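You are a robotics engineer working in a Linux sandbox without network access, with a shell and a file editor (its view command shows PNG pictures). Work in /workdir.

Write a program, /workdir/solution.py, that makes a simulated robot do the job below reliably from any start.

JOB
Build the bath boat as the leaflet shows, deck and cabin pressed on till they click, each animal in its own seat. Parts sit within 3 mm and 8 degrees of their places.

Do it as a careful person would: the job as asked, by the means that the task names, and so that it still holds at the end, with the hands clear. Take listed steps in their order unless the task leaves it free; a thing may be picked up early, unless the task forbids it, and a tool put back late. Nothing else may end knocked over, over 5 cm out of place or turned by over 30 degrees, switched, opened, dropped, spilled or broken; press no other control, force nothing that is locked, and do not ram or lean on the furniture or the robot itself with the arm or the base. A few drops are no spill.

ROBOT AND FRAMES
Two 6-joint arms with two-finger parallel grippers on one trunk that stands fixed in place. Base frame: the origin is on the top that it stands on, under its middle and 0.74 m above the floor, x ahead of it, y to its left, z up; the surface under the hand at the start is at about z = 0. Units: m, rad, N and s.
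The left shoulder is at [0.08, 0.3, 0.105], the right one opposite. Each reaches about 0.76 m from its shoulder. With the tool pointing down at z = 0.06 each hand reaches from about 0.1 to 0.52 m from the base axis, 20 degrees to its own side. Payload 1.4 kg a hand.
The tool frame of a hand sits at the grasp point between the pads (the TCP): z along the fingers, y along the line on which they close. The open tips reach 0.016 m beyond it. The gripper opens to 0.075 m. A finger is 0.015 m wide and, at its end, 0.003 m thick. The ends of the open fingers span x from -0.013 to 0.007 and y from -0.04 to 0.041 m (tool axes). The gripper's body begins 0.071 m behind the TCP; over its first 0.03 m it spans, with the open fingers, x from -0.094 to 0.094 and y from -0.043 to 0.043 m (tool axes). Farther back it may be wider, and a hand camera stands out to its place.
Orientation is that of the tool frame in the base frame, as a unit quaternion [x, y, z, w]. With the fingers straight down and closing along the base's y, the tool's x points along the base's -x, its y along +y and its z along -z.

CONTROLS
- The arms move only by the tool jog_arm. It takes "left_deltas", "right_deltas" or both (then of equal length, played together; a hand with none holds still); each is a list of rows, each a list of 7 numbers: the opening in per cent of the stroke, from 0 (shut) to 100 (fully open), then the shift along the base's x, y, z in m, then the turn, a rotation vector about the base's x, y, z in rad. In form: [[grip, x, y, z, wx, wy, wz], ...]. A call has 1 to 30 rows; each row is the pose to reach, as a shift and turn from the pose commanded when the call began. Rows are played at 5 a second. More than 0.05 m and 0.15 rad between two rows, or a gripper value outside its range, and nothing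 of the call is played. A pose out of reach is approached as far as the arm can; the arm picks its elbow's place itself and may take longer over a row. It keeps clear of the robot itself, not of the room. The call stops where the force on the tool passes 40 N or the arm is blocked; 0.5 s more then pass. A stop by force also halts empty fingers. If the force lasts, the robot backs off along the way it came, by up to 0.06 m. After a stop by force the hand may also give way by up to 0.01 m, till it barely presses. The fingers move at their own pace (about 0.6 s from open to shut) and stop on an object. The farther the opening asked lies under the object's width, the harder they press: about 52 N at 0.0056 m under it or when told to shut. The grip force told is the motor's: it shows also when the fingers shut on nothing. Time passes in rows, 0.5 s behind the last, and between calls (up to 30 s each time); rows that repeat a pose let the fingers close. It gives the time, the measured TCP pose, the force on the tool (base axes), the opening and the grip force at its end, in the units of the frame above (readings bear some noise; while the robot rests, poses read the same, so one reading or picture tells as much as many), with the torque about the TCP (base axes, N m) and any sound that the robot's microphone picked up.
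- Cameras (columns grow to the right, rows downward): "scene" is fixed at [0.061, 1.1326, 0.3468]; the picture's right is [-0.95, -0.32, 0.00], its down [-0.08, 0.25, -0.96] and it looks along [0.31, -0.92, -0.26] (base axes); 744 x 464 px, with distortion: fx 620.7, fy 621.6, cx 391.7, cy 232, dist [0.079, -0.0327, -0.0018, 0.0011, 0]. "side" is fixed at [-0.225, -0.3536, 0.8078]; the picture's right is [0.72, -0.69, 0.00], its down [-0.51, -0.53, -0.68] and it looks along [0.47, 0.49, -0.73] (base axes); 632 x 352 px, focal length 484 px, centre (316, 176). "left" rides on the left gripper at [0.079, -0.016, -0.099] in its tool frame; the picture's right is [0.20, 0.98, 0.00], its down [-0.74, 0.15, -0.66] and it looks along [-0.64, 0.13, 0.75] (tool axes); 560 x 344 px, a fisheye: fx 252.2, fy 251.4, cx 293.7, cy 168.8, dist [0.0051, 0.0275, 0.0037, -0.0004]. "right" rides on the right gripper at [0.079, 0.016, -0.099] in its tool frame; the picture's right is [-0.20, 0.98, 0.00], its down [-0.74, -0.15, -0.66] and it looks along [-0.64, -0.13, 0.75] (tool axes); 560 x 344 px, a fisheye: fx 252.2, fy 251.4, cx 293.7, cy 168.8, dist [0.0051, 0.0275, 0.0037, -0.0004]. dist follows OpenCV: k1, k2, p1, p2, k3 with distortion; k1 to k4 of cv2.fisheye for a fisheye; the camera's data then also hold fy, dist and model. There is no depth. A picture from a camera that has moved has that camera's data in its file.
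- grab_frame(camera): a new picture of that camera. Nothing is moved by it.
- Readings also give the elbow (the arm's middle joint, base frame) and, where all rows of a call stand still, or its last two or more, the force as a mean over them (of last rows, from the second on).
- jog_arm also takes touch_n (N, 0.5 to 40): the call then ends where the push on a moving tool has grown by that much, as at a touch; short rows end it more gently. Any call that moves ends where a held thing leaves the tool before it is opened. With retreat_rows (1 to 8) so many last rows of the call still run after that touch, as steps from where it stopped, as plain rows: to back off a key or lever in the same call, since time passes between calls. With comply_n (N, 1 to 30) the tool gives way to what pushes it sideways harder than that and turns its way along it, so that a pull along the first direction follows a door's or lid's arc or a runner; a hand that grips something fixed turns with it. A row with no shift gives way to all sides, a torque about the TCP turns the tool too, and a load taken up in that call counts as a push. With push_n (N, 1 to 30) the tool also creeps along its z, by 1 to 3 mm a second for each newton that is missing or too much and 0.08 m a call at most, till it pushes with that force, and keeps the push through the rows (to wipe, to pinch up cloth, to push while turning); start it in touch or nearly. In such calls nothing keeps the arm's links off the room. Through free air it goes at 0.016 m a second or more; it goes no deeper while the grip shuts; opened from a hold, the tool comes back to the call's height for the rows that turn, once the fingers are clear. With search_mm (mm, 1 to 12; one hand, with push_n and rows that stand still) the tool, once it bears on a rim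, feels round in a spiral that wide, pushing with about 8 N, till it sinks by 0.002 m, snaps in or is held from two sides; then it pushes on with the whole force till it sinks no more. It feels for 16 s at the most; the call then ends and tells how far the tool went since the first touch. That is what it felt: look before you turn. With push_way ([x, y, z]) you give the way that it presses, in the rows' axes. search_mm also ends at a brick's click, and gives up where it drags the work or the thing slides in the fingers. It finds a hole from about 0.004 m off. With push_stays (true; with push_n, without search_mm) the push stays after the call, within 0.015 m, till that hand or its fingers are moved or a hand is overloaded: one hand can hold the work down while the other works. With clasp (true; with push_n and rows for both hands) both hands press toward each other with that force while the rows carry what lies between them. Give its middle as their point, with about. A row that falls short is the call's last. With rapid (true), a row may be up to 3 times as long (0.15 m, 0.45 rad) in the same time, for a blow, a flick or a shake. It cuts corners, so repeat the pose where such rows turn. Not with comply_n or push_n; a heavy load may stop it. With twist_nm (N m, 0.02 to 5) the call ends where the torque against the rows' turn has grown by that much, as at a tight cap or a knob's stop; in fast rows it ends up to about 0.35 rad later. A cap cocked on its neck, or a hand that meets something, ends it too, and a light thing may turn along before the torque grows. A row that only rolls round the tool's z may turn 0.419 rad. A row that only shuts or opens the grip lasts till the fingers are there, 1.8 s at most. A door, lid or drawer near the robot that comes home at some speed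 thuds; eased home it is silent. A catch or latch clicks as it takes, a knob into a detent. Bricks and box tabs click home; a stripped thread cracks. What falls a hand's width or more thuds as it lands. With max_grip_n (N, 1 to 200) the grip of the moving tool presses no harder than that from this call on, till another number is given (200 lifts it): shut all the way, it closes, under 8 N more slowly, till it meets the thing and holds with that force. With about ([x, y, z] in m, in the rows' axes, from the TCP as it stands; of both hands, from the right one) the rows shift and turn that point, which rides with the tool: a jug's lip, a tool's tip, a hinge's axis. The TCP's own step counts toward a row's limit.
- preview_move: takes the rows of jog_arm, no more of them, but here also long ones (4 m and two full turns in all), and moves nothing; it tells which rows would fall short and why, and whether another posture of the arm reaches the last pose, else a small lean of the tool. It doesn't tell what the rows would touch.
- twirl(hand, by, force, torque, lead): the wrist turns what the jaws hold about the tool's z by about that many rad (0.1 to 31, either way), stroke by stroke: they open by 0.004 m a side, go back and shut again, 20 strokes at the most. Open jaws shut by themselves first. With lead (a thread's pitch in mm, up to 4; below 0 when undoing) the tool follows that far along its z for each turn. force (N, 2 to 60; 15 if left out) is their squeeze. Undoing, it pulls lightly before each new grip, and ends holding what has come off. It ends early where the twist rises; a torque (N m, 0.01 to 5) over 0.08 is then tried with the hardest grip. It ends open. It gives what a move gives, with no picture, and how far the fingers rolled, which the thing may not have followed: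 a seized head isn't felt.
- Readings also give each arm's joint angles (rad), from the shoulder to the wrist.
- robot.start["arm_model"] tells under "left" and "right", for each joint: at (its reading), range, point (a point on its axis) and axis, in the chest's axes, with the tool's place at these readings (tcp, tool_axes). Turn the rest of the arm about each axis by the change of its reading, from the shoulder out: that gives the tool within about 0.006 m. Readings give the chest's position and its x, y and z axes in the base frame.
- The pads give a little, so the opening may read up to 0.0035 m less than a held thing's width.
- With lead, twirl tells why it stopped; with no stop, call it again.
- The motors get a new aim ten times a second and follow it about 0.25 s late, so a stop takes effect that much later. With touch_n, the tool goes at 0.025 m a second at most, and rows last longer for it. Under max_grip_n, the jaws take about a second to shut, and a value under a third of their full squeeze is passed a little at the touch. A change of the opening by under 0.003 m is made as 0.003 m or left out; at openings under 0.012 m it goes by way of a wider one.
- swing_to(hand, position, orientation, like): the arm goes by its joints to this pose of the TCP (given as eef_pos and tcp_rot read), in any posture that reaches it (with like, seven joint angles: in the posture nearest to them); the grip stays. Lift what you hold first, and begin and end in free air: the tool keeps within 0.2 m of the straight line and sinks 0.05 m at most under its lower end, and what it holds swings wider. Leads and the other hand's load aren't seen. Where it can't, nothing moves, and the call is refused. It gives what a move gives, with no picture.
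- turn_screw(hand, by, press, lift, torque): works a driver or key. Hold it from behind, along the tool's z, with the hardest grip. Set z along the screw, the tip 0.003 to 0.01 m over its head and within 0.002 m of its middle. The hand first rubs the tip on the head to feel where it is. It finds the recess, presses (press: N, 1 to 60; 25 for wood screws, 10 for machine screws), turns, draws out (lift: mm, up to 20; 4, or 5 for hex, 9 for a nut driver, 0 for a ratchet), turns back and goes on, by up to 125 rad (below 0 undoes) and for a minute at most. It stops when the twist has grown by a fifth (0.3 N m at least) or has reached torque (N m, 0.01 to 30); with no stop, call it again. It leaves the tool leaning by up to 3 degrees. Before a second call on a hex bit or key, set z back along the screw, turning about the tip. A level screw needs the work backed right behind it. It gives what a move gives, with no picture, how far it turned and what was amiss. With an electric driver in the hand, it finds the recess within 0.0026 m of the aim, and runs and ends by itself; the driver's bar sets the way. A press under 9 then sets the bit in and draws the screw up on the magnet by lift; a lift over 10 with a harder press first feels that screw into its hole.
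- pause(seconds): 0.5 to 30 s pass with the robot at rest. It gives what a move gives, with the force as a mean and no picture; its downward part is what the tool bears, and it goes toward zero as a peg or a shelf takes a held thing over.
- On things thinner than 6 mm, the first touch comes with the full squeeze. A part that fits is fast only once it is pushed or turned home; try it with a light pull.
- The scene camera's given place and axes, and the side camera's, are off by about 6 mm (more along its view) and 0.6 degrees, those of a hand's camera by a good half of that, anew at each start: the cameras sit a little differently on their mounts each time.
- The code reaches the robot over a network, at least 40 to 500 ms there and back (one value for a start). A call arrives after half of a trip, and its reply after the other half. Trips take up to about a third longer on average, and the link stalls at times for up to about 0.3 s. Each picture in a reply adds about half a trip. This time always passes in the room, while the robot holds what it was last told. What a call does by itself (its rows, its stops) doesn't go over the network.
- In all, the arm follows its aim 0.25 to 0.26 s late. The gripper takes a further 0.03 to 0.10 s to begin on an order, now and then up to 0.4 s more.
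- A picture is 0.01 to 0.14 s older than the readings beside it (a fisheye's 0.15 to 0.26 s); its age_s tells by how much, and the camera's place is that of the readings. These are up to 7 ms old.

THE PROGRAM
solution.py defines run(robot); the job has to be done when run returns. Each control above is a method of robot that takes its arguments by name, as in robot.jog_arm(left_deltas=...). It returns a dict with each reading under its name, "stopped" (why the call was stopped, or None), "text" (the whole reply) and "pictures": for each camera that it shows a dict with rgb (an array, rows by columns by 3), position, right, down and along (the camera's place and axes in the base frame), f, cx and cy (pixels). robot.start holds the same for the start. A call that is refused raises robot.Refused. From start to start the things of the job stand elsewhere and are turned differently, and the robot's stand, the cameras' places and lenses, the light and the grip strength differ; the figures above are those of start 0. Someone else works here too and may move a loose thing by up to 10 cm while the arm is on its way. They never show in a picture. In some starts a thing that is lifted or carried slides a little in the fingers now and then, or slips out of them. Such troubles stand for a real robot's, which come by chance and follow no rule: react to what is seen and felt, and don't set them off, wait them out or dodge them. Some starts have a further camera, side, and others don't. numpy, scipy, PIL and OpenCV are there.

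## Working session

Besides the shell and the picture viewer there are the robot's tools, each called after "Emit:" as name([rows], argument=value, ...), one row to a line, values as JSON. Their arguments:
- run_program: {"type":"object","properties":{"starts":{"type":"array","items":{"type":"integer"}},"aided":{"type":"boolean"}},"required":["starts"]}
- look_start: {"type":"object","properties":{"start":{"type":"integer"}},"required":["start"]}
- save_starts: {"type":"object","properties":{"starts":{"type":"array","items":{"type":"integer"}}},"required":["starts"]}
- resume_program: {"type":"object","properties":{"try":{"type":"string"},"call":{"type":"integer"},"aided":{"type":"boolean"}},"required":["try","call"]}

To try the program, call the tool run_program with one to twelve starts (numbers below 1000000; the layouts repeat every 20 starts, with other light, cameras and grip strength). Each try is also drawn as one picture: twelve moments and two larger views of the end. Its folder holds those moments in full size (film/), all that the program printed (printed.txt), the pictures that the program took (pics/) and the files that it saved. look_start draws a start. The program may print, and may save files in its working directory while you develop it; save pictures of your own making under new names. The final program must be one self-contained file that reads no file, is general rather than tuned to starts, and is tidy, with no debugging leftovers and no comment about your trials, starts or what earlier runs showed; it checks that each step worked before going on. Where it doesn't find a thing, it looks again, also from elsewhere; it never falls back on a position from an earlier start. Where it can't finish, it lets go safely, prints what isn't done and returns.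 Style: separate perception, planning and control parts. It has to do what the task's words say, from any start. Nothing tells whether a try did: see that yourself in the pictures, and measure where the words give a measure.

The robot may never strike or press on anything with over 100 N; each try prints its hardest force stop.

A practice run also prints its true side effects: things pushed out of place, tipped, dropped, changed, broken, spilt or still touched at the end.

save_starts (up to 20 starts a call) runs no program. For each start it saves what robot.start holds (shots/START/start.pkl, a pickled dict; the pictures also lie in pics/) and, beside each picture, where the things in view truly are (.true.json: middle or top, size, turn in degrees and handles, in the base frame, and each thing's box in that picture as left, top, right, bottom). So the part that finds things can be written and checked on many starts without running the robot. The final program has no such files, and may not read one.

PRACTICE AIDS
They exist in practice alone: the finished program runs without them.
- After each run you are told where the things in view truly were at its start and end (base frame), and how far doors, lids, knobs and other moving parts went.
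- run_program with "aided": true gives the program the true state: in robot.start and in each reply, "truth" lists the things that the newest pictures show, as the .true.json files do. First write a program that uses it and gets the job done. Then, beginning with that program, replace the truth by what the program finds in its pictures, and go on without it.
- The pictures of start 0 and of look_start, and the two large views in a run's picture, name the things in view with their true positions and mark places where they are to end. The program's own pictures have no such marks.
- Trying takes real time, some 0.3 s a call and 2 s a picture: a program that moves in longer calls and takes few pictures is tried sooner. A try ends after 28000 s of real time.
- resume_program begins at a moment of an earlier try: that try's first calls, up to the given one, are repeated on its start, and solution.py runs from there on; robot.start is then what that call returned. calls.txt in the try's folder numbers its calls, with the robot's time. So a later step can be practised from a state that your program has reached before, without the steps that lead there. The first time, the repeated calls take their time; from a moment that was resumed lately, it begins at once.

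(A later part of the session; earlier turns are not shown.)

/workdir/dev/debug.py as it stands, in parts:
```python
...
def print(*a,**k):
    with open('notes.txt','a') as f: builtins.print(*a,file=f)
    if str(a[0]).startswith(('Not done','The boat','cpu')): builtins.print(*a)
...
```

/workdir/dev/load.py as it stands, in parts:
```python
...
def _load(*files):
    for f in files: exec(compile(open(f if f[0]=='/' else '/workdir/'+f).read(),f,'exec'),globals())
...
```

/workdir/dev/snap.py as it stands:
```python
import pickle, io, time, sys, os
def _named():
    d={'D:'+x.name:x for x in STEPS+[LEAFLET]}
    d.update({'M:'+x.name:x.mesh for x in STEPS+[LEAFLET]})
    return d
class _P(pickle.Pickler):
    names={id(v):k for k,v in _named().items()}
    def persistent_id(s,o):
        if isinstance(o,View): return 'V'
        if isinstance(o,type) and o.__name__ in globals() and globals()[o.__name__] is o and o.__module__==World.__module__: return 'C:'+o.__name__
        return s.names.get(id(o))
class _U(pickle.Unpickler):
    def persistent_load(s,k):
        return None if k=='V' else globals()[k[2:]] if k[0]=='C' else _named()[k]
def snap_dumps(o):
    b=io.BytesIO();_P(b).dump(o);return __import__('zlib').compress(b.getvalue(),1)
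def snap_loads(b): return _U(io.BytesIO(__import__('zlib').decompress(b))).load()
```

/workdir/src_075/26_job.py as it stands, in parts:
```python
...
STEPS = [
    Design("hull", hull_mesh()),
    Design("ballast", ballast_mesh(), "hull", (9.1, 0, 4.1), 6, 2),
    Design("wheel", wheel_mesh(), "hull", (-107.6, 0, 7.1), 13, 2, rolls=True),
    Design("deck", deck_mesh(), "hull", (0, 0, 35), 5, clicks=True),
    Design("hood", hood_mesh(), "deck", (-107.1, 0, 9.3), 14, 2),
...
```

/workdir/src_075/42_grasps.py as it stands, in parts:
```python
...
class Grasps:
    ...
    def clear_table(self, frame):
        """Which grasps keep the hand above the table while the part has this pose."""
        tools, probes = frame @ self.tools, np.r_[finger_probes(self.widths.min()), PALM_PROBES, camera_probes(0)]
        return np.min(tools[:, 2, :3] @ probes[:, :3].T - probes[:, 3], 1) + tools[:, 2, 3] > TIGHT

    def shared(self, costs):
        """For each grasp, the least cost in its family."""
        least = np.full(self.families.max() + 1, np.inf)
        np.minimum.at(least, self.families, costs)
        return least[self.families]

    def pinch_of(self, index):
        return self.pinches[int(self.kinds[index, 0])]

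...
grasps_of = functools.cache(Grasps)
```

View /workdir/dev/m2.png

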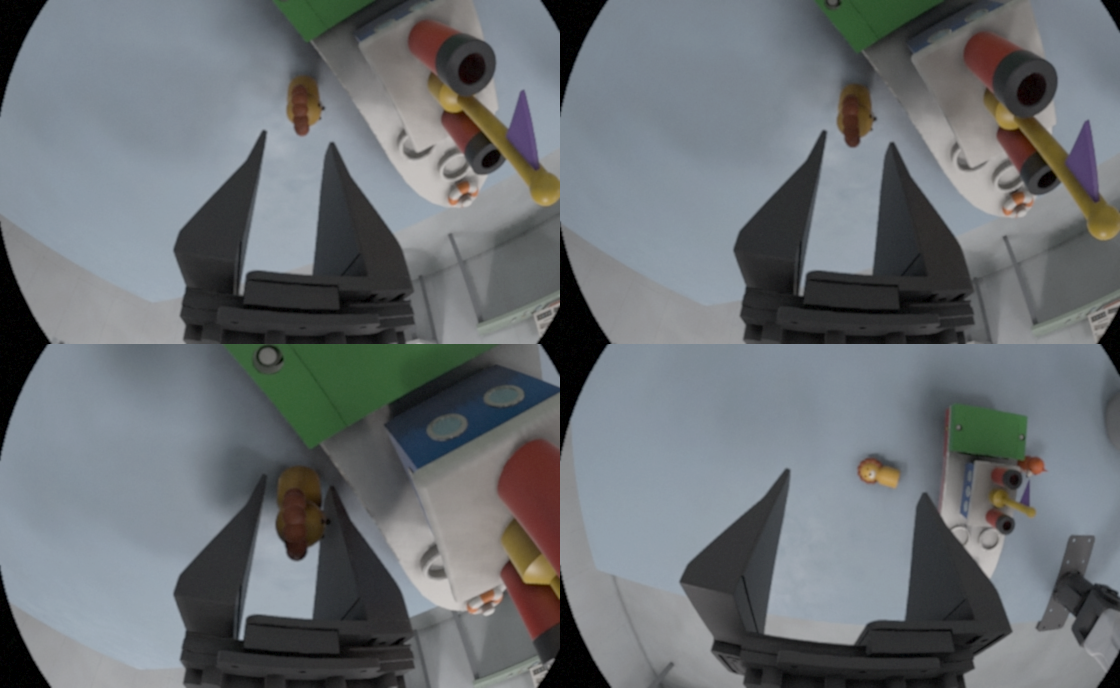

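```bash
cd /workdir/dev; cat load.py; cat e151.py; sed -n '140,300p' ../src/36_world.py | sed -n '1,/^class Look/p'; sed -n '/^class Room/,$p' ../src/40_room.py
```

```text
import os
os.environ.setdefault('OPENBLAS_NUM_THREADS','1')
import pickle,json,glob,time,sys
def _load(*files):
    for f in files: exec(compile(open(f if f[0]=='/' else '/workdir/'+f).read(),f,'exec'),globals())
_load(*sorted(glob.glob('/workdir/src/*.py')))
np.set_printoptions(precision=4,suppress=True,linewidth=170)
_load('dev/tools.py','dev/snap.py')
# survey replays: e151.py TAG SEEDS STARTS [patch.py] ; prints the worst disagreement between neighbouring parts
from load import *
import load
from PIL import Image
tag=sys.argv[1];seeds=eval(sys.argv[2]);starts=eval(sys.argv[3]);V='-v' in sys.argv
for f in sys.argv[4:]:
    if f.endswith('.py'): load._load('dev/'+f)
NOTES=[]
load.note=lambda *a:(NOTES.append(a[0]),V and a[0] and print('     ',*a))
def pic(f):
    d=json.load(open(f[:-4]+'.json'));d['rgb']=np.array(Image.open(f).convert('RGB'));return d
num=lambda f:int(os.path.basename(f).split('_')[0])
def errs(w,T):
    E={}
    for n,p in w.parts.items():
        if p.found:
            c=[k for k in T if k.split()[-1]==n.split()[-1]]
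            if c:
                k=min(c,key=lambda k:norm(T[k][:2,3]-p.frame[:2,3]));E[n]=(p.frame[:2,3],p.frame[:2,3]-T[k][:2,3])
    return E
for st in starts:
  run=glob.glob('/workdir/runs/05[0-6]_start%d'%st)[0];T=shot_truth(st)
  for seed in seeds:
    load.RANDOM.bit_generator.state=np.random.default_rng(seed).bit_generator.state;NOTES.clear();t0=time.time()
    s=shot_start(st)
    for cam in s['pictures']: s['pictures'][cam]={**s['pictures'][cam],**pic(run+'/pics/000_%s.png'%cam)}
    w=load.World(s)
    def show(t,k):
        if V: print(t,'fits',','.join('%s%d'%(x.name.split()[-1][:3],f.support*100) for x,f in k.fits.items()),'DEN',[x.name for x in k.denied],'|',part_errors(w,T),flush=True)
    for name,p in sorted(s['pictures'].items(),key=lambda i:i[0] in SIDES): show(name,w.observe(name,p))
    n=0
    for f in sorted(glob.glob(run+'/pics/*.png'),key=num):
        if num(f)>0:
            name=os.path.basename(f)[:-4].split('_')[1];p=pic(f);arm=w.arms[name]
            tool=View(p).pose@invert(w.cameras[name].mount)
            if tool[2,3]<0.105 or n>=14: break
            j=ideal_joints(arm.sign,tool);arm.read(j,np.sign(j-arm.joints));n+=1
            show(os.path.basename(f),w.observe(name,p))
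    E=errs(w,T);pairs=sorted(((norm(E[a][1]-E[b][1])/MM,a,b) for a in E for b in E if a<b and norm(E[a][0]-E[b][0])<0.35 and max(norm(E[a][1]),norm(E[b][1]))<0.05),reverse=True)
    print('%s %d seed%d pics%d found%d far%d worst %.0f %s/%s  p90 %.1f rec%d %.0fs'%(tag,st,seed,n,len(E),sum(norm(e[1])>0.05 for e in E.values()),*pairs[0],np.percentile([p[0] for p in pairs],90),NOTES.count('recovered'),time.time()-t0),flush=True)
        """Take it that the thing has come to rest upright on the table."""
        self.hand_to(None, 0)
        kept = np.eye(len(self.belief.cov))[self.span] * np.array([[1, 1, 0, 0, 0, 1]]).T
        self.belief.restate(self.span, kept, lying(millimetres, degrees))
        self.local = pose(rot_z(heading(self.local)), self.local[:3, 3] * [1, 1, 0])
        self.touched = False

    def lose(self):
        self.hand_to(None, 0)
        self.found, self.touched, self.stray = False, False, 0.14


@dataclasses.dataclass(eq=False)
class Guess:
    """Something that has been sighted, but not often or well enough to be relied on."""

    mesh: Mesh
    frame: np.ndarray
    evidence: float = 0.0
    best: float = 0.0


@functools.lru_cache(4)
def joined(members):
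    """One mesh for several parts, given as pairs of a mesh and its flattened pose in the first."""
    def moved(kind):
        return [placed(solid, np.reshape(at, (4, 4))[:3, :3], np.reshape(at, (4, 4))[:3, 3] / MM)
                for mesh, at in members for solid in getattr(mesh, kind)]
    return members[0][0] if len(members) == 1 else Mesh(moved("solids"), moved("vague"))


class World:
    """The arms, the cameras and the things, kept up to date from readings and pictures."""

    def __init__(self, start):
        self.belief = Belief()
        self.arms = {side: ArmModel(self.belief, side, self.joints_in(start, side), start[side + "_width"])
                     for side in SIDES}
        self.cameras = {name: Camera(self.belief, picture, self.arms.get(name))
                        for name, picture in start["pictures"].items()}
        self.parts = {design.name: Thing(self.belief, design) for design in STEPS}
        self.leaflet = Thing(self.belief, LEAFLET)
        self.table, self.guesses = TableMap(), []
        self.leaflet_views, self.recent = [], []  # the latest backdrops, while something is sought

    @staticmethod
    def joints_in(reply, side):
        return joints_read(SIDES[side], reply[side + "_joint angles"], reply[side + "_eef_pos"])

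    def read(self, reply, commands):
        for side, arm in self.arms.items():
            joints = self.joints_in(reply, side)
            arm.read(joints, np.clip((commands[side] - joints) / 0.005, -1, 1))
            arm.width = reply[side + "_width"]

    def other(self, arm):
        return next(other for other in self.arms.values() if other is not arm)

    @property
    def things(self):
        return [thing for thing in (self.leaflet, *self.parts.values()) if thing.root.found]

    @property
    def missing(self):
        return [part for part in self.parts.values() if not part.found]

    def before_wall(self, points):
        """How far points lie on this side of the wall behind the leaflet."""
        if not self.leaflet.found:
            return np.ones(points.shape[:-1])
        return WALL_GAP - (points - self.leaflet.frame[:3, 3]) @ rot_z(heading(self.leaflet.frame))[:, 0]

    def may_hold_parts(self, points):
        return in_work_zone(points) & (self.before_wall(points) > -0.02)

    def may_hold(self, part, points):
        """Which points a lost part may have got to."""
        near = norm((points - part.frame[:3, 3])[..., :2]) < part.stray + part.mesh.radius
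        return near & self.may_hold_parts(points)

    def group(self, root):
        return [root] + [part for part in self.parts.values() if part.root is root and part is not root]

    def whole_mesh(self, root):
        """The mesh of a part together with all that sits on it."""
        back = invert(root.frame)
        return joined(tuple((part.mesh, tuple((back @ part.frame).round(3).ravel() + 0.0))
                            for part in self.group(root)))

    def bodies(self, without=()):
        """Every known body as a mesh with its frame; leaving out an arm leaves out its fingers."""
        bodies = [(thing.mesh, thing.frame) for thing in self.things if thing not in without]
        for arm in self.arms.values():
            bodies += [*zip(LINKS, arm.links), (PALM, arm.frame)]
            bodies += [(mesh, arm.frame @ shift(y=sign * arm.width / 2))
                       for mesh, sign in zip(FINGERS, BOTH) if arm not in without]
        return bodies + [(POST, np.eye(4))]

    def observe(self, name, picture):
        """Take in a picture. Returns the fit of each thing that it bears out."""
        look = Look(self, self.cameras[name], picture)
        self._forget_a_little(look.camera)
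        if look.camera.pictures <= 8 and name in SIDES and self.arms[name].held is None:
            look.calibrate_mount()
        if not self.leaflet.found or sum(camera.pictures for camera in self.cameras.values()) < 10:
            self._find_leaflet(look.view)
        else:
            self.leaflet_views = []
        look.track()
        if self.missing:
            look.search()
        if not self.missing:
            self.recent = []
        self.guesses = [guess for guess in self.guesses if guess.evidence > 0 and self.missing]
        return look

    def _find_leaflet(self, view):
        """Place the leaflet by the latest views together: one alone often shows too little of it."""
        leaflet = self.leaflet
        self.leaflet_views = self.leaflet_views[-8:] + [Backdrop(view, self.bodies([leaflet]))]
        frame = find_leaflet(self.leaflet_views, leaflet.frame if leaflet.found else None)
        if frame is not None:
            leaflet.put(None, frame, lying(20, 4))
            leaflet.found = True

    def _forget_a_little(self, camera):
        """Keep the belief open to correction, most of all while it rests on few pictures."""
        share = 0.015 + 0.15 / camera.pictures
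        if camera.parent is not None:
            span = camera.parent.span
            self.belief.cov[span, span] += np.diag(share * ArmModel.DOUBT) ** 2
        for part in self.parts.values():
            if part.loose:
                part.loosen(part.play(0.15 + 3 * share, 0.1 + 3 * share))


def seat_of(world, part):
    return world.parts[part.design.base].frame @ shift(*np.array(part.design.seat) * MM)


class Look:
class Room:
    """What one arm has to keep clear of, with its fingers open by `width` and perhaps a load."""

    def __init__(self, world, arm, width, load=None, without=()):
        self.arm, self.world = arm, world
        self.hand = np.r_[finger_probes(width), PALM_PROBES, camera_probes(arm.sign)]
        if load is not None:
            mesh, in_tool = load
            self.hand = np.r_[self.hand, np.c_[carry(in_tool, load_probes(mesh)[:, :3]), load_probes(mesh)[:, 3]]]
        self.bodies = [(thing.mesh, thing.frame, 0.025 * (thing is world.leaflet))
                       for thing in world.things if thing not in without and thing.root.parent is not arm]
        self.bodies += [(guess.mesh, guess.frame, 0.005) for guess in world.guesses if guess.evidence > 0.8
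                        and all(norm(guess.frame[:2, 3] - thing.frame[:2, 3]) > 0.03 for thing in world.things)]
        self.bodies += [(POST, np.eye(4), 0.02)]
        for other in world.arms.values():
            if other in without:
                self.bodies += [(SHOULDER_SPACE, other.links[0], 0.015)] * (other is not arm)
            elif other is not arm:
                self.avoid(other.links)

    @classmethod
    def as_it_is(cls, world, arm):
        return cls(world, arm, arm.width, arm.held and (world.whole_mesh(arm.held), arm.held.local))

    def avoid(self, links):
        """Keep clear of the other arm with its links at these frames."""
        self.bodies += [(mesh, frame, 0.025) for mesh, frame in zip(LINKS, links)] + [(HAND_SPACE, links[6], 0.015)]

    def clearance(self, joints):
        """The least gap, up to 3 cm, between the arm and all else for each row of joint readings."""
        return np.concatenate([self._clearance(joints[k:k + 200]) for k in range(0, len(joints), 200)] or [[]])

    def _clearance(self, joints):
        links = self.arm.links_at(joints)
        hand = carry(links[:, 6], self.hand[:, :3])
        points = np.concatenate([hand] + [carry(links[:, k], probes[:, :3])
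                                          for k, probes in LINK_PROBES.items()], 1)
        radii = np.concatenate([self.hand, *LINK_PROBES.values()])[:, 3]
        gaps = [np.min(points[..., 2] - radii, 1), guarded(np.min(self.world.before_wall(points) - radii, 1), 0.02)]
        low, high = points.min((0, 1)) - 0.12, points.max((0, 1)) + 0.12
        for mesh, frame, margin in self.bodies:
            middle = carry(frame, mesh.middle)
            if norm(middle - np.clip(middle, low, high)) < mesh.radius:
                gaps.append(guarded(gaps_to(mesh, frame, points, radii, 0.03 + margin), margin))
        return np.min(gaps + self._own_gaps(joints), 0)

    def _own_gaps(self, joints):
        """The gaps that the robot itself insists on. It goes by its readings."""
        links, probes = link_frames(self.arm.sign, joints), self.hand[self.hand[:, 2] > -0.13]
        hand = carry(links[:, 6], probes[:, :3])

        def gaps(mesh, frame):
            return gaps_to(mesh, frame, hand, probes[:, 3], 0.05)

        return [*(guarded(gaps(FOOT_SPACE, foot_of(sign)), 0.022, -0.006) for sign in BOTH),
                *(guarded(gaps(LINKS[k], links[:, k]), 0.015, -0.008) for k in (1, 2)),
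                gaps(LINKS[3], links[:, 3])]

    def heights(self, joints):
        tools = self.arm.links_at(joints)[:, 6]
        return np.min(tools[:, 2, :3] @ self.hand[:, :3].T, 1) + tools[:, 2, 3]

    def way_out(self, tool, way, gap):
        """How far the tool has to go one way from a pose to have that much room, or the most."""
        distances = np.arange(0, 0.09, 0.003)
        joints = self.arm.joints_for(pose(tool[:3, :3], tool[:3, 3] + np.outer(distances, way)))
        gaps = self.clearance(joints[np.logical_and.accumulate(np.isfinite(joints[:, 0]))])
        return distances[np.argmax(np.minimum(gaps, gap))] if len(gaps) else 0.0

    def route(self, start, goal, floor, margin):
        """Waypoints of a short path that keeps away from things and soon gets above `floor`, or None."""
        ends = np.array([start, goal])
        gaps, heights = np.minimum(self.clearance(ends), margin), self.heights(ends) - 0.01
        if gaps[1] < -1 * MM:
            return None
        gaps -= np.clip(0.4 * np.abs(gaps), 0.6 * MM, 3 * MM)

        def passable(joints):
            away = norm((joints[:, None] - ends) * JOINT_PACE)
            return ((self.heights(joints) > np.minimum(floor, np.min(heights + 0.4 * away, 1)))
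                    & (self.clearance(joints) > np.minimum(margin, np.min(gaps + 7.5 * margin * away, 1))))

        nodes = np.r_[ends, detours(start, goal)]
        nodes = nodes[passable(nodes)]
        lengths = norm((nodes[:, None] - nodes) * JOINT_PACE) + 0.01
        checked = np.zeros(lengths.shape, bool)
        for _ in range(400):
            before = dijkstra(lengths, indices=1, return_predecessors=True)[1]
            if before[0] < 0:
                return None
            path = [0]
            while path[-1] != 1:
                path.append(before[path[-1]])
            leg = next((leg for leg in zip(path, path[1:]) if not checked[leg]), None)
            if leg is None:
                return nodes[path]
            checked[leg] = checked[leg[::-1]] = True
            way = np.linspace(*nodes[list(leg)], int(norm((nodes[leg[0]] - nodes[leg[1]]) * JOINT_PACE) / 0.01) + 2)
            blocked = way[~passable(way)]
            if len(blocked):
                lengths += 0.05 * ~checked * (lengths > 0) * (legs_miss(nodes, blocked[len(blocked) // 2]) < 0.05)
                lengths[leg] = lengths[leg[::-1]] = 0
        return None


def legs_miss(nodes, posture):
    """By how much the straight way between each two nodes misses a posture."""
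    starts, ways = (nodes - posture) * JOINT_PACE, (nodes[:, None] - nodes) * JOINT_PACE
    shares = np.clip(-np.sum(starts * ways, -1) / (norm(ways) ** 2 + 1e-12), 0, 1)
    return norm(starts + shares[..., None] * ways)


def detours(start, goal, count=70):
    """Postures to go by: along the straight way, but raised, drawn in or turned."""
    share = np.clip(RANDOM.uniform(-0.5, 1.5, (count, 1)), 0, 1)
    size = np.linspace(0.1, 1, count)[:, None]
    raised = RANDOM.random((count, 1)) * [0, -0.5, -0.5, 0.7, 0, 0]
    drawn_in = RANDOM.random((count, 1)) ** 2 * [0, -1, 1, 0, 0, 0]
    turned = RANDOM.standard_normal((count, 6)) * [0.15, 0, 0, 0.25, 0.2, 0.5] * size
    return np.clip(start + share * (goal - start) + size * (raised + drawn_in + turned), SAFE_LOW, SAFE_HIGH)
```

Emit:
save_starts(starts=[369])

```text
shots/369: start.pkl, pics/000_scene.true.json, pics/000_right.true.json, pics/000_left.true.json, pics/000_side.true.json
```

```bash
cd /workdir/dev; cat tools.py | head -70; cat > e160.py <<'E'
from load import *
import load
for f in sys.argv[1:]: load._load('dev/'+f)
for d in STEPS:
    g=load.grasps_of(d);up=g.clear_table(np.eye(4));seats=np.array([g.pinch_of(k).seats for k in range(len(up))])
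    print(d.name,len(up),'upright',up.sum())
    for rest in d.mesh.rests:
        if rest[2,2]>0.97: continue
        u=g.clear_table(rest);both=(g.shared(np.where(u,0,np.inf))==0)&up
        tilt=np.degrees(np.arccos(-(rest@g.tools)[:,2,2]))
        print('   up in part',rest[2,:3].round(2),'lying',u.sum(),'both',both.sum(),sorted({tuple(int(v) for v in k[:2]) for k in g.kinds[both]})[:12])
E
python3 e160.py 2>&1 | cut -c1-220
```

```text
TRUE_NAME={'hull':'boat hull','ballast':'ballast weight','wheel':'paddle wheel','deck':'boat deck','hood':'wheel hood','cabin':'boat cabin','roof':'cabin roof','aft funnel':'boat funnel','fore funnel':'boat funnel','mast':'flag mast','lifebuoy':'toy lifebuoy','lion':'toy lion','giraffe':'toy giraffe','fox':'toy fox','leaflet':'boat leaflet'}
TRUE_OFF={'mast':-8.5,'lion':0,'fox':3,'giraffe':2.5}
def true_frame(name,t):
    R=rot_z(np.radians(t['yaw']+(90 if name=='leaflet' else 0)))
    return pose(R,np.array([*t['centre'][:2],t['centre'][2]-t['size'][2]/2])-R[:,0]*TRUE_OFF.get(name,0)*MM)
def true_frames(things):
    out={};things=list(things)
    for n,tn in TRUE_NAME.items():
        for t in things:
            if t['name']==tn: out[n]=true_frame(n,t);things.remove(t);break
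    return out
def shot_truth(i):
    T={}
    for f in glob.glob(f'/workdir/shots/{i}/pics/*.true.json'):
        for t in json.load(open(f))['things']: T[(t['name'],tuple(t['centre']))]=t
    out=true_frames([t for k,t in sorted(T.items())])
    for f in out.values(): f[2,3]=0
    return out
def shot_start(i): return pickle.load(open(f'/workdir/shots/{i}/start.pkl','rb'))
def canvas(v,scale=1):
    im=np.clip(255*(v.colour*np.array([112,130,146])/190.)**.8,0,255).astype(np.uint8)[:,:,::-1]
    return cv2.resize(im,None,fx=scale,fy=scale,interpolation=cv2.INTER_CUBIC)
def overlay(v,bodies,idx=None,scale=3):
    im=canvas(v,scale)
    for i in (range(len(bodies)) if idx is None else idx):
        e=Edges(v,bodies,i,2,most=3000);r,w,_,_=e.pull(invert(v.pose)@bodies[i][1],.8)
        for u,ww in zip(e.pixels,w/e.weights): cv2.circle(im,tuple(((u+.5)*scale*16-8).round().astype(int)),10,(0,255,0) if ww>.3 else (255,0,255),-1,cv2.LINE_AA,4)
    return im
def tile(ims,cols):
    ims=list(ims)
    while len(ims)%cols: ims.append(ims[0]*0)
    return np.vstack([np.hstack(ims[k:k+cols]) for k in range(0,len(ims),cols)])
def show6(d): return '[%.1f %.1f %.1f | %.1f %.1f %.1f]'%(*(d[:3]/MM),*(d[3:]/DEG))
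def part_errors(w,T,names=None):
    out=[]
    for n,p in w.parts.items():
        if names and n not in names: continue
        if not p.root.found: out.append(n+':--');continue
        c=[k for k in T if k.split()[-1]==n.split()[-1]]
        if not c: continue
        f=p.frame;k=min(c,key=lambda k:norm(T[k][:2,3]-f[:2,3]));tu=p.design.turns
        d=(f[:3,3]-T[k][:3,3])/MM;a=wrap((heading(f)-heading(T[k]))*tu)/tu/DEG if tu else 0
        out.append('%s(%.0f,%.0f;%.0f)'%(n.split()[-1][:4],d[0],d[1],a))
    return ' '.join(out)
def true_world(i):
    s=shot_start(i);w=World(s);T=shot_truth(i)
    for n,f in T.items():
        t=w.leaflet if n=='leaflet' else w.parts[n];t.put(None,f,lying(1,1));t.found=True
    pts=np.array([f[:2,3] for n,f in T.items()]+[(0.06,.3),(0.06,-.3),(0,0)])
    pts=(pts[:,None]+rot_z(np.arange(8)*np.pi/4)[:,:2,0]*.08).reshape(-1,2)
    w.table.sides=ConvexHull(pts).equations
    return w
def hop_text(w,p,h):
    if h is None: return 'NONE'
    g=grasps_of(p.design);t=p.frame@g.tools[h.pick]
    return '%s w%.0f tilt%.0f r%.2f c%.1f%s'%(h.arm.side[0],g.widths[h.pick]/MM,np.degrees(np.arccos(-t[2,2])),norm(t[:2,3]-h.arm.foot[:2,3]),h.cost,'' if h.site is None else ' via(%.2f,%.2f)'%tuple(h.site[:2,3]))
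def run_dir(r): return sorted(glob.glob('/workdir/runs/%s*'%r))[0]
def snap(r,n,cam='*'):
    from PIL import Image
    f=sorted(glob.glob(run_dir(r)+'/snap/%03d_%s.pkl'%(n,cam)))[0];w,name,pic,truth=snap_loads(open(f,'rb').read())
    w.table.points=TableMap().points;w.leaflet_views=[];w.recent=[];pic['rgb']=np.array(Image.open(pic_file(r,n,name)).convert('RGB'));return w,name,pic,truth
def snaps(r): return sorted({int(os.path.basename(f).split('_')[0]) for f in glob.glob(run_dir(r)+'/snap/*.pkl')})
def crop_at(im,uv,size):
    x,y=np.clip((np.array(uv)-size/2).astype(int),0,[im.shape[1]-size,im.shape[0]-size]);return im[y:y+size,x:x+size].copy()
def pic_file(r,n,name):
    if n==0: return run_dir(r)+'/pics/000_%s.png'%name
    fs=sorted(glob.glob(run_dir(r)+'/pics/*.png'),key=lambda f:int(os.path.basename(f).split('_')[0]))
    ns=[k for k in snaps(r) if k];return fs[len(fs)-len(ns)+ns.index(n)]
def note(*a): a[0] and print('   ',*a,flush=True)
def gap_list(w,arm,q,room=None,n=4):
hull 26 upright 26
   up in part [-0.03 -0.98  0.18] lying 2 both 2 [(1, -40), (1, -30)]
   up in part [-0.03  0.98  0.18] lying 2 both 2 [(1, -40), (1, -30)]
ballast 656 upright 160
wheel 168 upright 76
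   up in part [0.85 0.   0.53] lying 49 both 56 [(0, -60), (0, -55), (0, -50), (0, -45), (0, -40), (0, -30), (0, -20), (0, 0), (0, 10), (0, 20), (0, 30), (0, 40)]
   up in part [-0.85  0.    0.53] lying 49 both 56 [(0, -60), (0, -55), (0, -50), (0, -45), (0, -40), (0, -30), (0, -20), (0, 0), (0, 10), (0, 20), (0, 30), (0, 40)]
   up in part [-0.99  0.   -0.11] lying 29 both 14 [(0, -60), (0, -55), (0, 45), (0, 50)]
   up in part [ 0.85 -0.   -0.53] lying 10 both 0 []
   up in part [0.09 0.64 0.76] lying 71 both 56 [(0, -60), (0, -55), (0, -50), (0, -45), (0, -40), (0, -30), (0, -20), (0, -10), (0, 0), (0, 10), (0, 20), (0, 30)]
   up in part [-0.72 -0.64  0.25] lying 66 both 46 [(0, -60), (0, -55), (0, -50), (0, -45), (0, 10), (0, 20), (0, 30), (0, 40), (0, 45), (0, 50), (2, -55), (2, -50)]
   up in part [ 0.65 -0.64  0.41] lying 69 both 58 [(0, -60), (0, -55), (0, -50), (0, -45), (0, -40), (0, -30), (0, 0), (0, 10), (0, 20), (0, 30), (0, 40), (0, 45)]
   up in part [-0.54  0.64  0.54] lying 67 both 68 [(0, -60), (0, -55), (0, -50), (0, -45), (0, -40), (0, -30), (0, -20), (0, -10), (0, 0), (0, 10), (0, 20), (0, 30)]
   up in part [0.65 0.64 0.41] lying 69 both 58 [(0, -60), (0, -55), (0, -50), (0, -45), (0, -40), (0, -30), (0, 0), (0, 10), (0, 20), (0, 30), (0, 40), (0, 45)]
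   up in part [-0.09 -0.64  0.76] lying 71 both 56 [(0, -60), (0, -55), (0, -50), (0, -45), (0, -40), (0, -30), (0, -20), (0, -10), (0, 0), (0, 10), (0, 20), (0, 30)]
   up in part [ 0.65  0.64 -0.41] lying 26 both 0 []
   up in part [-0.72  0.64 -0.25] lying 36 both 0 []
   up in part [ 0.54 -0.64 -0.54] lying 17 both 0 []
   up in part [-0.65 -0.64 -0.41] lying 26 both 0 []
   up in part [-0.  1.  0.] lying 30 both 7 [(1, -55), (1, -50), (1, -45), (1, -40), (1, 20), (1, 30), (1, 40)]
   up in part [-0. -1.  0.] lying 30 both 7 [(2, -55), (2, -50), (2, -45), (2, -40), (2, 20), (2, 30), (2, 40)]
deck 1014 upright 747
hood 778 upright 200
   up in part [-1.  0.  0.] lying 0 both 0 []
   up in part [1. 0. 0.] lying 0 both 0 []
   up in part [-0.  1.  0.] lying 263 both 44 [(0, -50), (0, -45), (0, -40), (0, 30), (1, -50), (2, -50), (2, -45), (2, -40), (2, -30), (2, 20), (2, 30), (4, -50)]
   up in part [-0. -1.  0.] lying 263 both 44 [(0, -50), (0, -45), (0, -40), (0, 30), (1, -50), (1, -45), (1, -40), (1, -30), (1, 20), (1, 30), (2, -50), (3, -50)]
cabin 328 upright 100
   up in part [-0. -1.  0.] lying 48 both 14 [(1, -55), (1, -50), (1, 40), (1, 45)]
   up in part [-0.  1.  0.] lying 48 both 14 [(1, -55), (1, -50), (1, 40), (1, 45)]
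   up in part [1. 0. 0.] lying 49 both 16 [(0, -55), (0, -50), (0, -45), (0, 40), (0, 45)]
   up in part [-1. -0.  0.] lying 49 both 16 [(0, -55), (0, -50), (0, -45), (0, 40), (0, 45)]
roof 1925 upright 1075
   up in part [-0.  1.  0.] lying 232 both 40 [(3, -50), (5, -50), (5, -45), (5, -40), (5, 30), (6, -55), (6, -50), (6, -45), (6, 40), (7, -55), (7, -50), (7, -45)]
   up in part [-0. -1.  0.] lying 232 both 40 [(3, -50), (4, -50), (4, -45), (4, -40), (4, 30), (6, -55), (6, -50), (6, -45), (6, 40), (7, -55), (7, -50), (7, -45)]
   up in part [1. 0. 0.] lying 303 both 89 [(0, -50), (0, -45), (2, -50), (2, -45), (2, -40), (2, 30), (6, -55), (6, -50), (6, -45), (6, -40), (6, -30), (6, 20)]
   up in part [-1.  0.  0.] lying 303 both 89 [(0, -50), (0, -45), (1, -50), (1, -45), (1, -40), (1, 30), (6, -55), (6, 40), (7, -55), (7, -50), (7, -45), (7, -40)]
aft funnel 3936 upright 1152
   up in part [-0.92  0.38  0.02] lying 104 both 48 [(0, 40), (0, 45)]
   up in part [-0.61 -0.79  0.02] lying 104 both 48 [(0, 40), (0, 45)]
   up in part [0.38 0.92 0.02] lying 104 both 48 [(0, 40), (0, 45)]
   up in part [-0.92 -0.38  0.02] lying 104 both 48 [(0, 40), (0, 45)]
   up in part [ 0.38 -0.92  0.02] lying 104 both 48 [(0, 40), (0, 45)]
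   up in part [0.79 0.61 0.02] lying 104 both 48 [(0, 40), (0, 45)]
   up in part [-0.61  0.79  0.02] lying 104 both 48 [(0, 40), (0, 45)]
   up in part [ 0.79 -0.61  0.02] lying 104 both 48 [(0, 40), (0, 45)]
   up in part [-0.13 -0.99  0.02] lying 104 both 48 [(0, 40), (0, 45)]
   up in part [ 0.99 -0.13  0.02] lying 104 both 48 [(0, 40), (0, 45)]
   up in part [-0.13  0.99  0.02] lying 104 both 48 [(0, 40), (0, 45)]
fore funnel 3936 upright 1152
   up in part [-0.92  0.38  0.02] lying 104 both 48 [(0, 40), (0, 45)]
   up in part [-0.61 -0.79  0.02] lying 104 both 48 [(0, 40), (0, 45)]
   up in part [0.38 0.92 0.02] lying 104 both 48 [(0, 40), (0, 45)]
   up in part [-0.92 -0.38  0.02] lying 104 both 48 [(0, 40), (0, 45)]
   up in part [ 0.38 -0.92  0.02] lying 104 both 48 [(0, 40), (0, 45)]
   up in part [0.79 0.61 0.02] lying 104 both 48 [(0, 40), (0, 45)]
   up in part [-0.61  0.79  0.02] lying 104 both 48 [(0, 40), (0, 45)]
   up in part [ 0.79 -0.61  0.02] lying 104 both 48 [(0, 40), (0, 45)]
   up in part [-0.13 -0.99  0.02] lying 104 both 48 [(0, 40), (0, 45)]
   up in part [ 0.99 -0.13  0.02] lying 104 both 48 [(0, 40), (0, 45)]
   up in part [-0.13  0.99  0.02] lying 104 both 48 [(0, 40), (0, 45)]
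mast 1649 upright 325
   up in part [ 0.19  0.98 -0.08] lying 130 both 4 [(2, 45), (2, 50)]
   up in part [ 0.19 -0.98 -0.08] lying 132 both 4 [(2, 45), (2, 50)]
   up in part [-0.96  0.26 -0.08] lying 108 both 0 []
   up in part [-0.96 -0.26 -0.08] lying 106 both 0 []
   up in part [ 0.96 -0.    0.28] lying 490 both 146 [(0, -50), (0, -45), (0, -40), (0, 30), (1, -60), (1, -55), (1, -50), (1, -45), (1, -40), (1, 20), (1, 30), (1, 40)]
lifebuoy 2952 upright 696
   up in part [ 0.96 -0.13  0.26] lying 362 both 264 [(0, -50), (0, -45), (0, -40), (0, 30)]
   up in part [-0.96  0.13  0.26] lying 362 both 264 [(0, -50), (0, -45), (0, -40), (0, 30)]
   up in part [ 0.13 -0.96  0.26] lying 362 both 264 [(0, -50), (0, -45), (0, -40), (0, 30)]
   up in part [-0.13  0.96  0.26] lying 362 both 264 [(0, -50), (0, -45), (0, -40), (0, 30)]
   up in part [-0.59 -0.77  0.26] lying 362 both 264 [(0, -50), (0, -45), (0, -40), (0, 30)]
   up in part [0.59 0.77 0.26] lying 362 both 264 [(0, -50), (0, -45), (0, -40), (0, 30)]
   up in part [ 0.37 -0.89 -0.26] lying 244 both 0 []
   up in part [-0.37  0.89 -0.26] lying 244 both 0 []
   up in part [-0.89 -0.37 -0.26] lying 244 both 0 []
   up in part [ 0.37  0.89 -0.26] lying 244 both 0 []
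   up in part [ 0.89 -0.37 -0.26] lying 244 both 0 []
   up in part [-0.37 -0.89 -0.26] lying 244 both 0 []
   up in part [-0.89  0.37 -0.26] lying 244 both 0 []
   up in part [ 0.89  0.37 -0.26] lying 244 both 0 []
lion 2021 upright 414
   up in part [0.98 0.2  0.  ] lying 85 both 1 [(2, -60)]
   up in part [ 0.92 -0.38  0.01] lying 76 both 0 []
   up in part [-0.73 -0.69  0.01] lying 157 both 8 [(0, 40), (1, -60), (1, -55), (1, 40), (1, 45), (1, 50)]
   up in part [-0.73  0.69  0.01] lying 158 both 10 [(0, 40), (1, -60), (1, -55), (1, 40), (1, 45), (1, 50)]
   up in part [-0.84  0.   -0.54] lying 314 both 0 []
giraffe 2410 upright 512
   up in part [-0.61  0.8   0.02] lying 317 both 36 [(0, 40), (1, -70), (1, -65), (1, -60), (1, 40), (1, 45), (1, 50), (1, 55), (1, 60)]
   up in part [-0.61 -0.8   0.02] lying 315 both 36 [(0, 40), (1, -70), (1, -65), (1, -60), (1, 40), (1, 45), (1, 50), (1, 55), (1, 60)]
   up in part [ 0.83 -0.56  0.  ] lying 251 both 17 [(0, 40), (1, -70), (1, -65), (1, -60), (1, 40), (1, 45), (1, 50), (1, 55), (1, 60)]
   up in part [0.83 0.56 0.  ] lying 251 both 17 [(0, 40), (1, -70), (1, -65), (1, -60), (1, 40), (1, 45), (1, 50), (1, 55), (1, 60)]
   up in part [-0.94 -0.32  0.08] lying 340 both 39 [(0, 40), (1, -70), (1, -65), (1, -60), (1, -55), (1, 40), (1, 45), (1, 50), (1, 55), (1, 60)]
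   up in part [-0.94  0.32  0.08] lying 341 both 39 [(0, 40), (1, -70), (1, -65), (1, -60), (1, -55), (1, 40), (1, 45), (1, 50), (1, 55), (1, 60)]
fox 2981 upright 819
   up in part [-0.56 -0.83  0.  ] lying 204 both 17 [(0, 40), (1, -60), (1, -55), (1, 40), (1, 45), (1, 50)]
   up in part [-0.56  0.83  0.  ] lying 208 both 17 [(0, 40), (1, -60), (1, -55), (1, 40), (1, 45), (1, 50)]
   up in part [ 0.2  -0.98  0.  ] lying 99 both 0 []
   up in part [0.2  0.98 0.  ] lying 96 both 0 []
   up in part [0.83 0.56 0.  ] lying 222 both 17 [(0, 40), (1, -60), (1, -55), (1, 40), (1, 45), (1, 50)]
   up in part [ 0.83 -0.56  0.  ] lying 222 both 17 [(0, 40), (1, -60), (1, -55), (1, 40), (1, 45), (1, 50)]
   up in part [-0.73  0.   -0.68] lying 554 both 0 []
```

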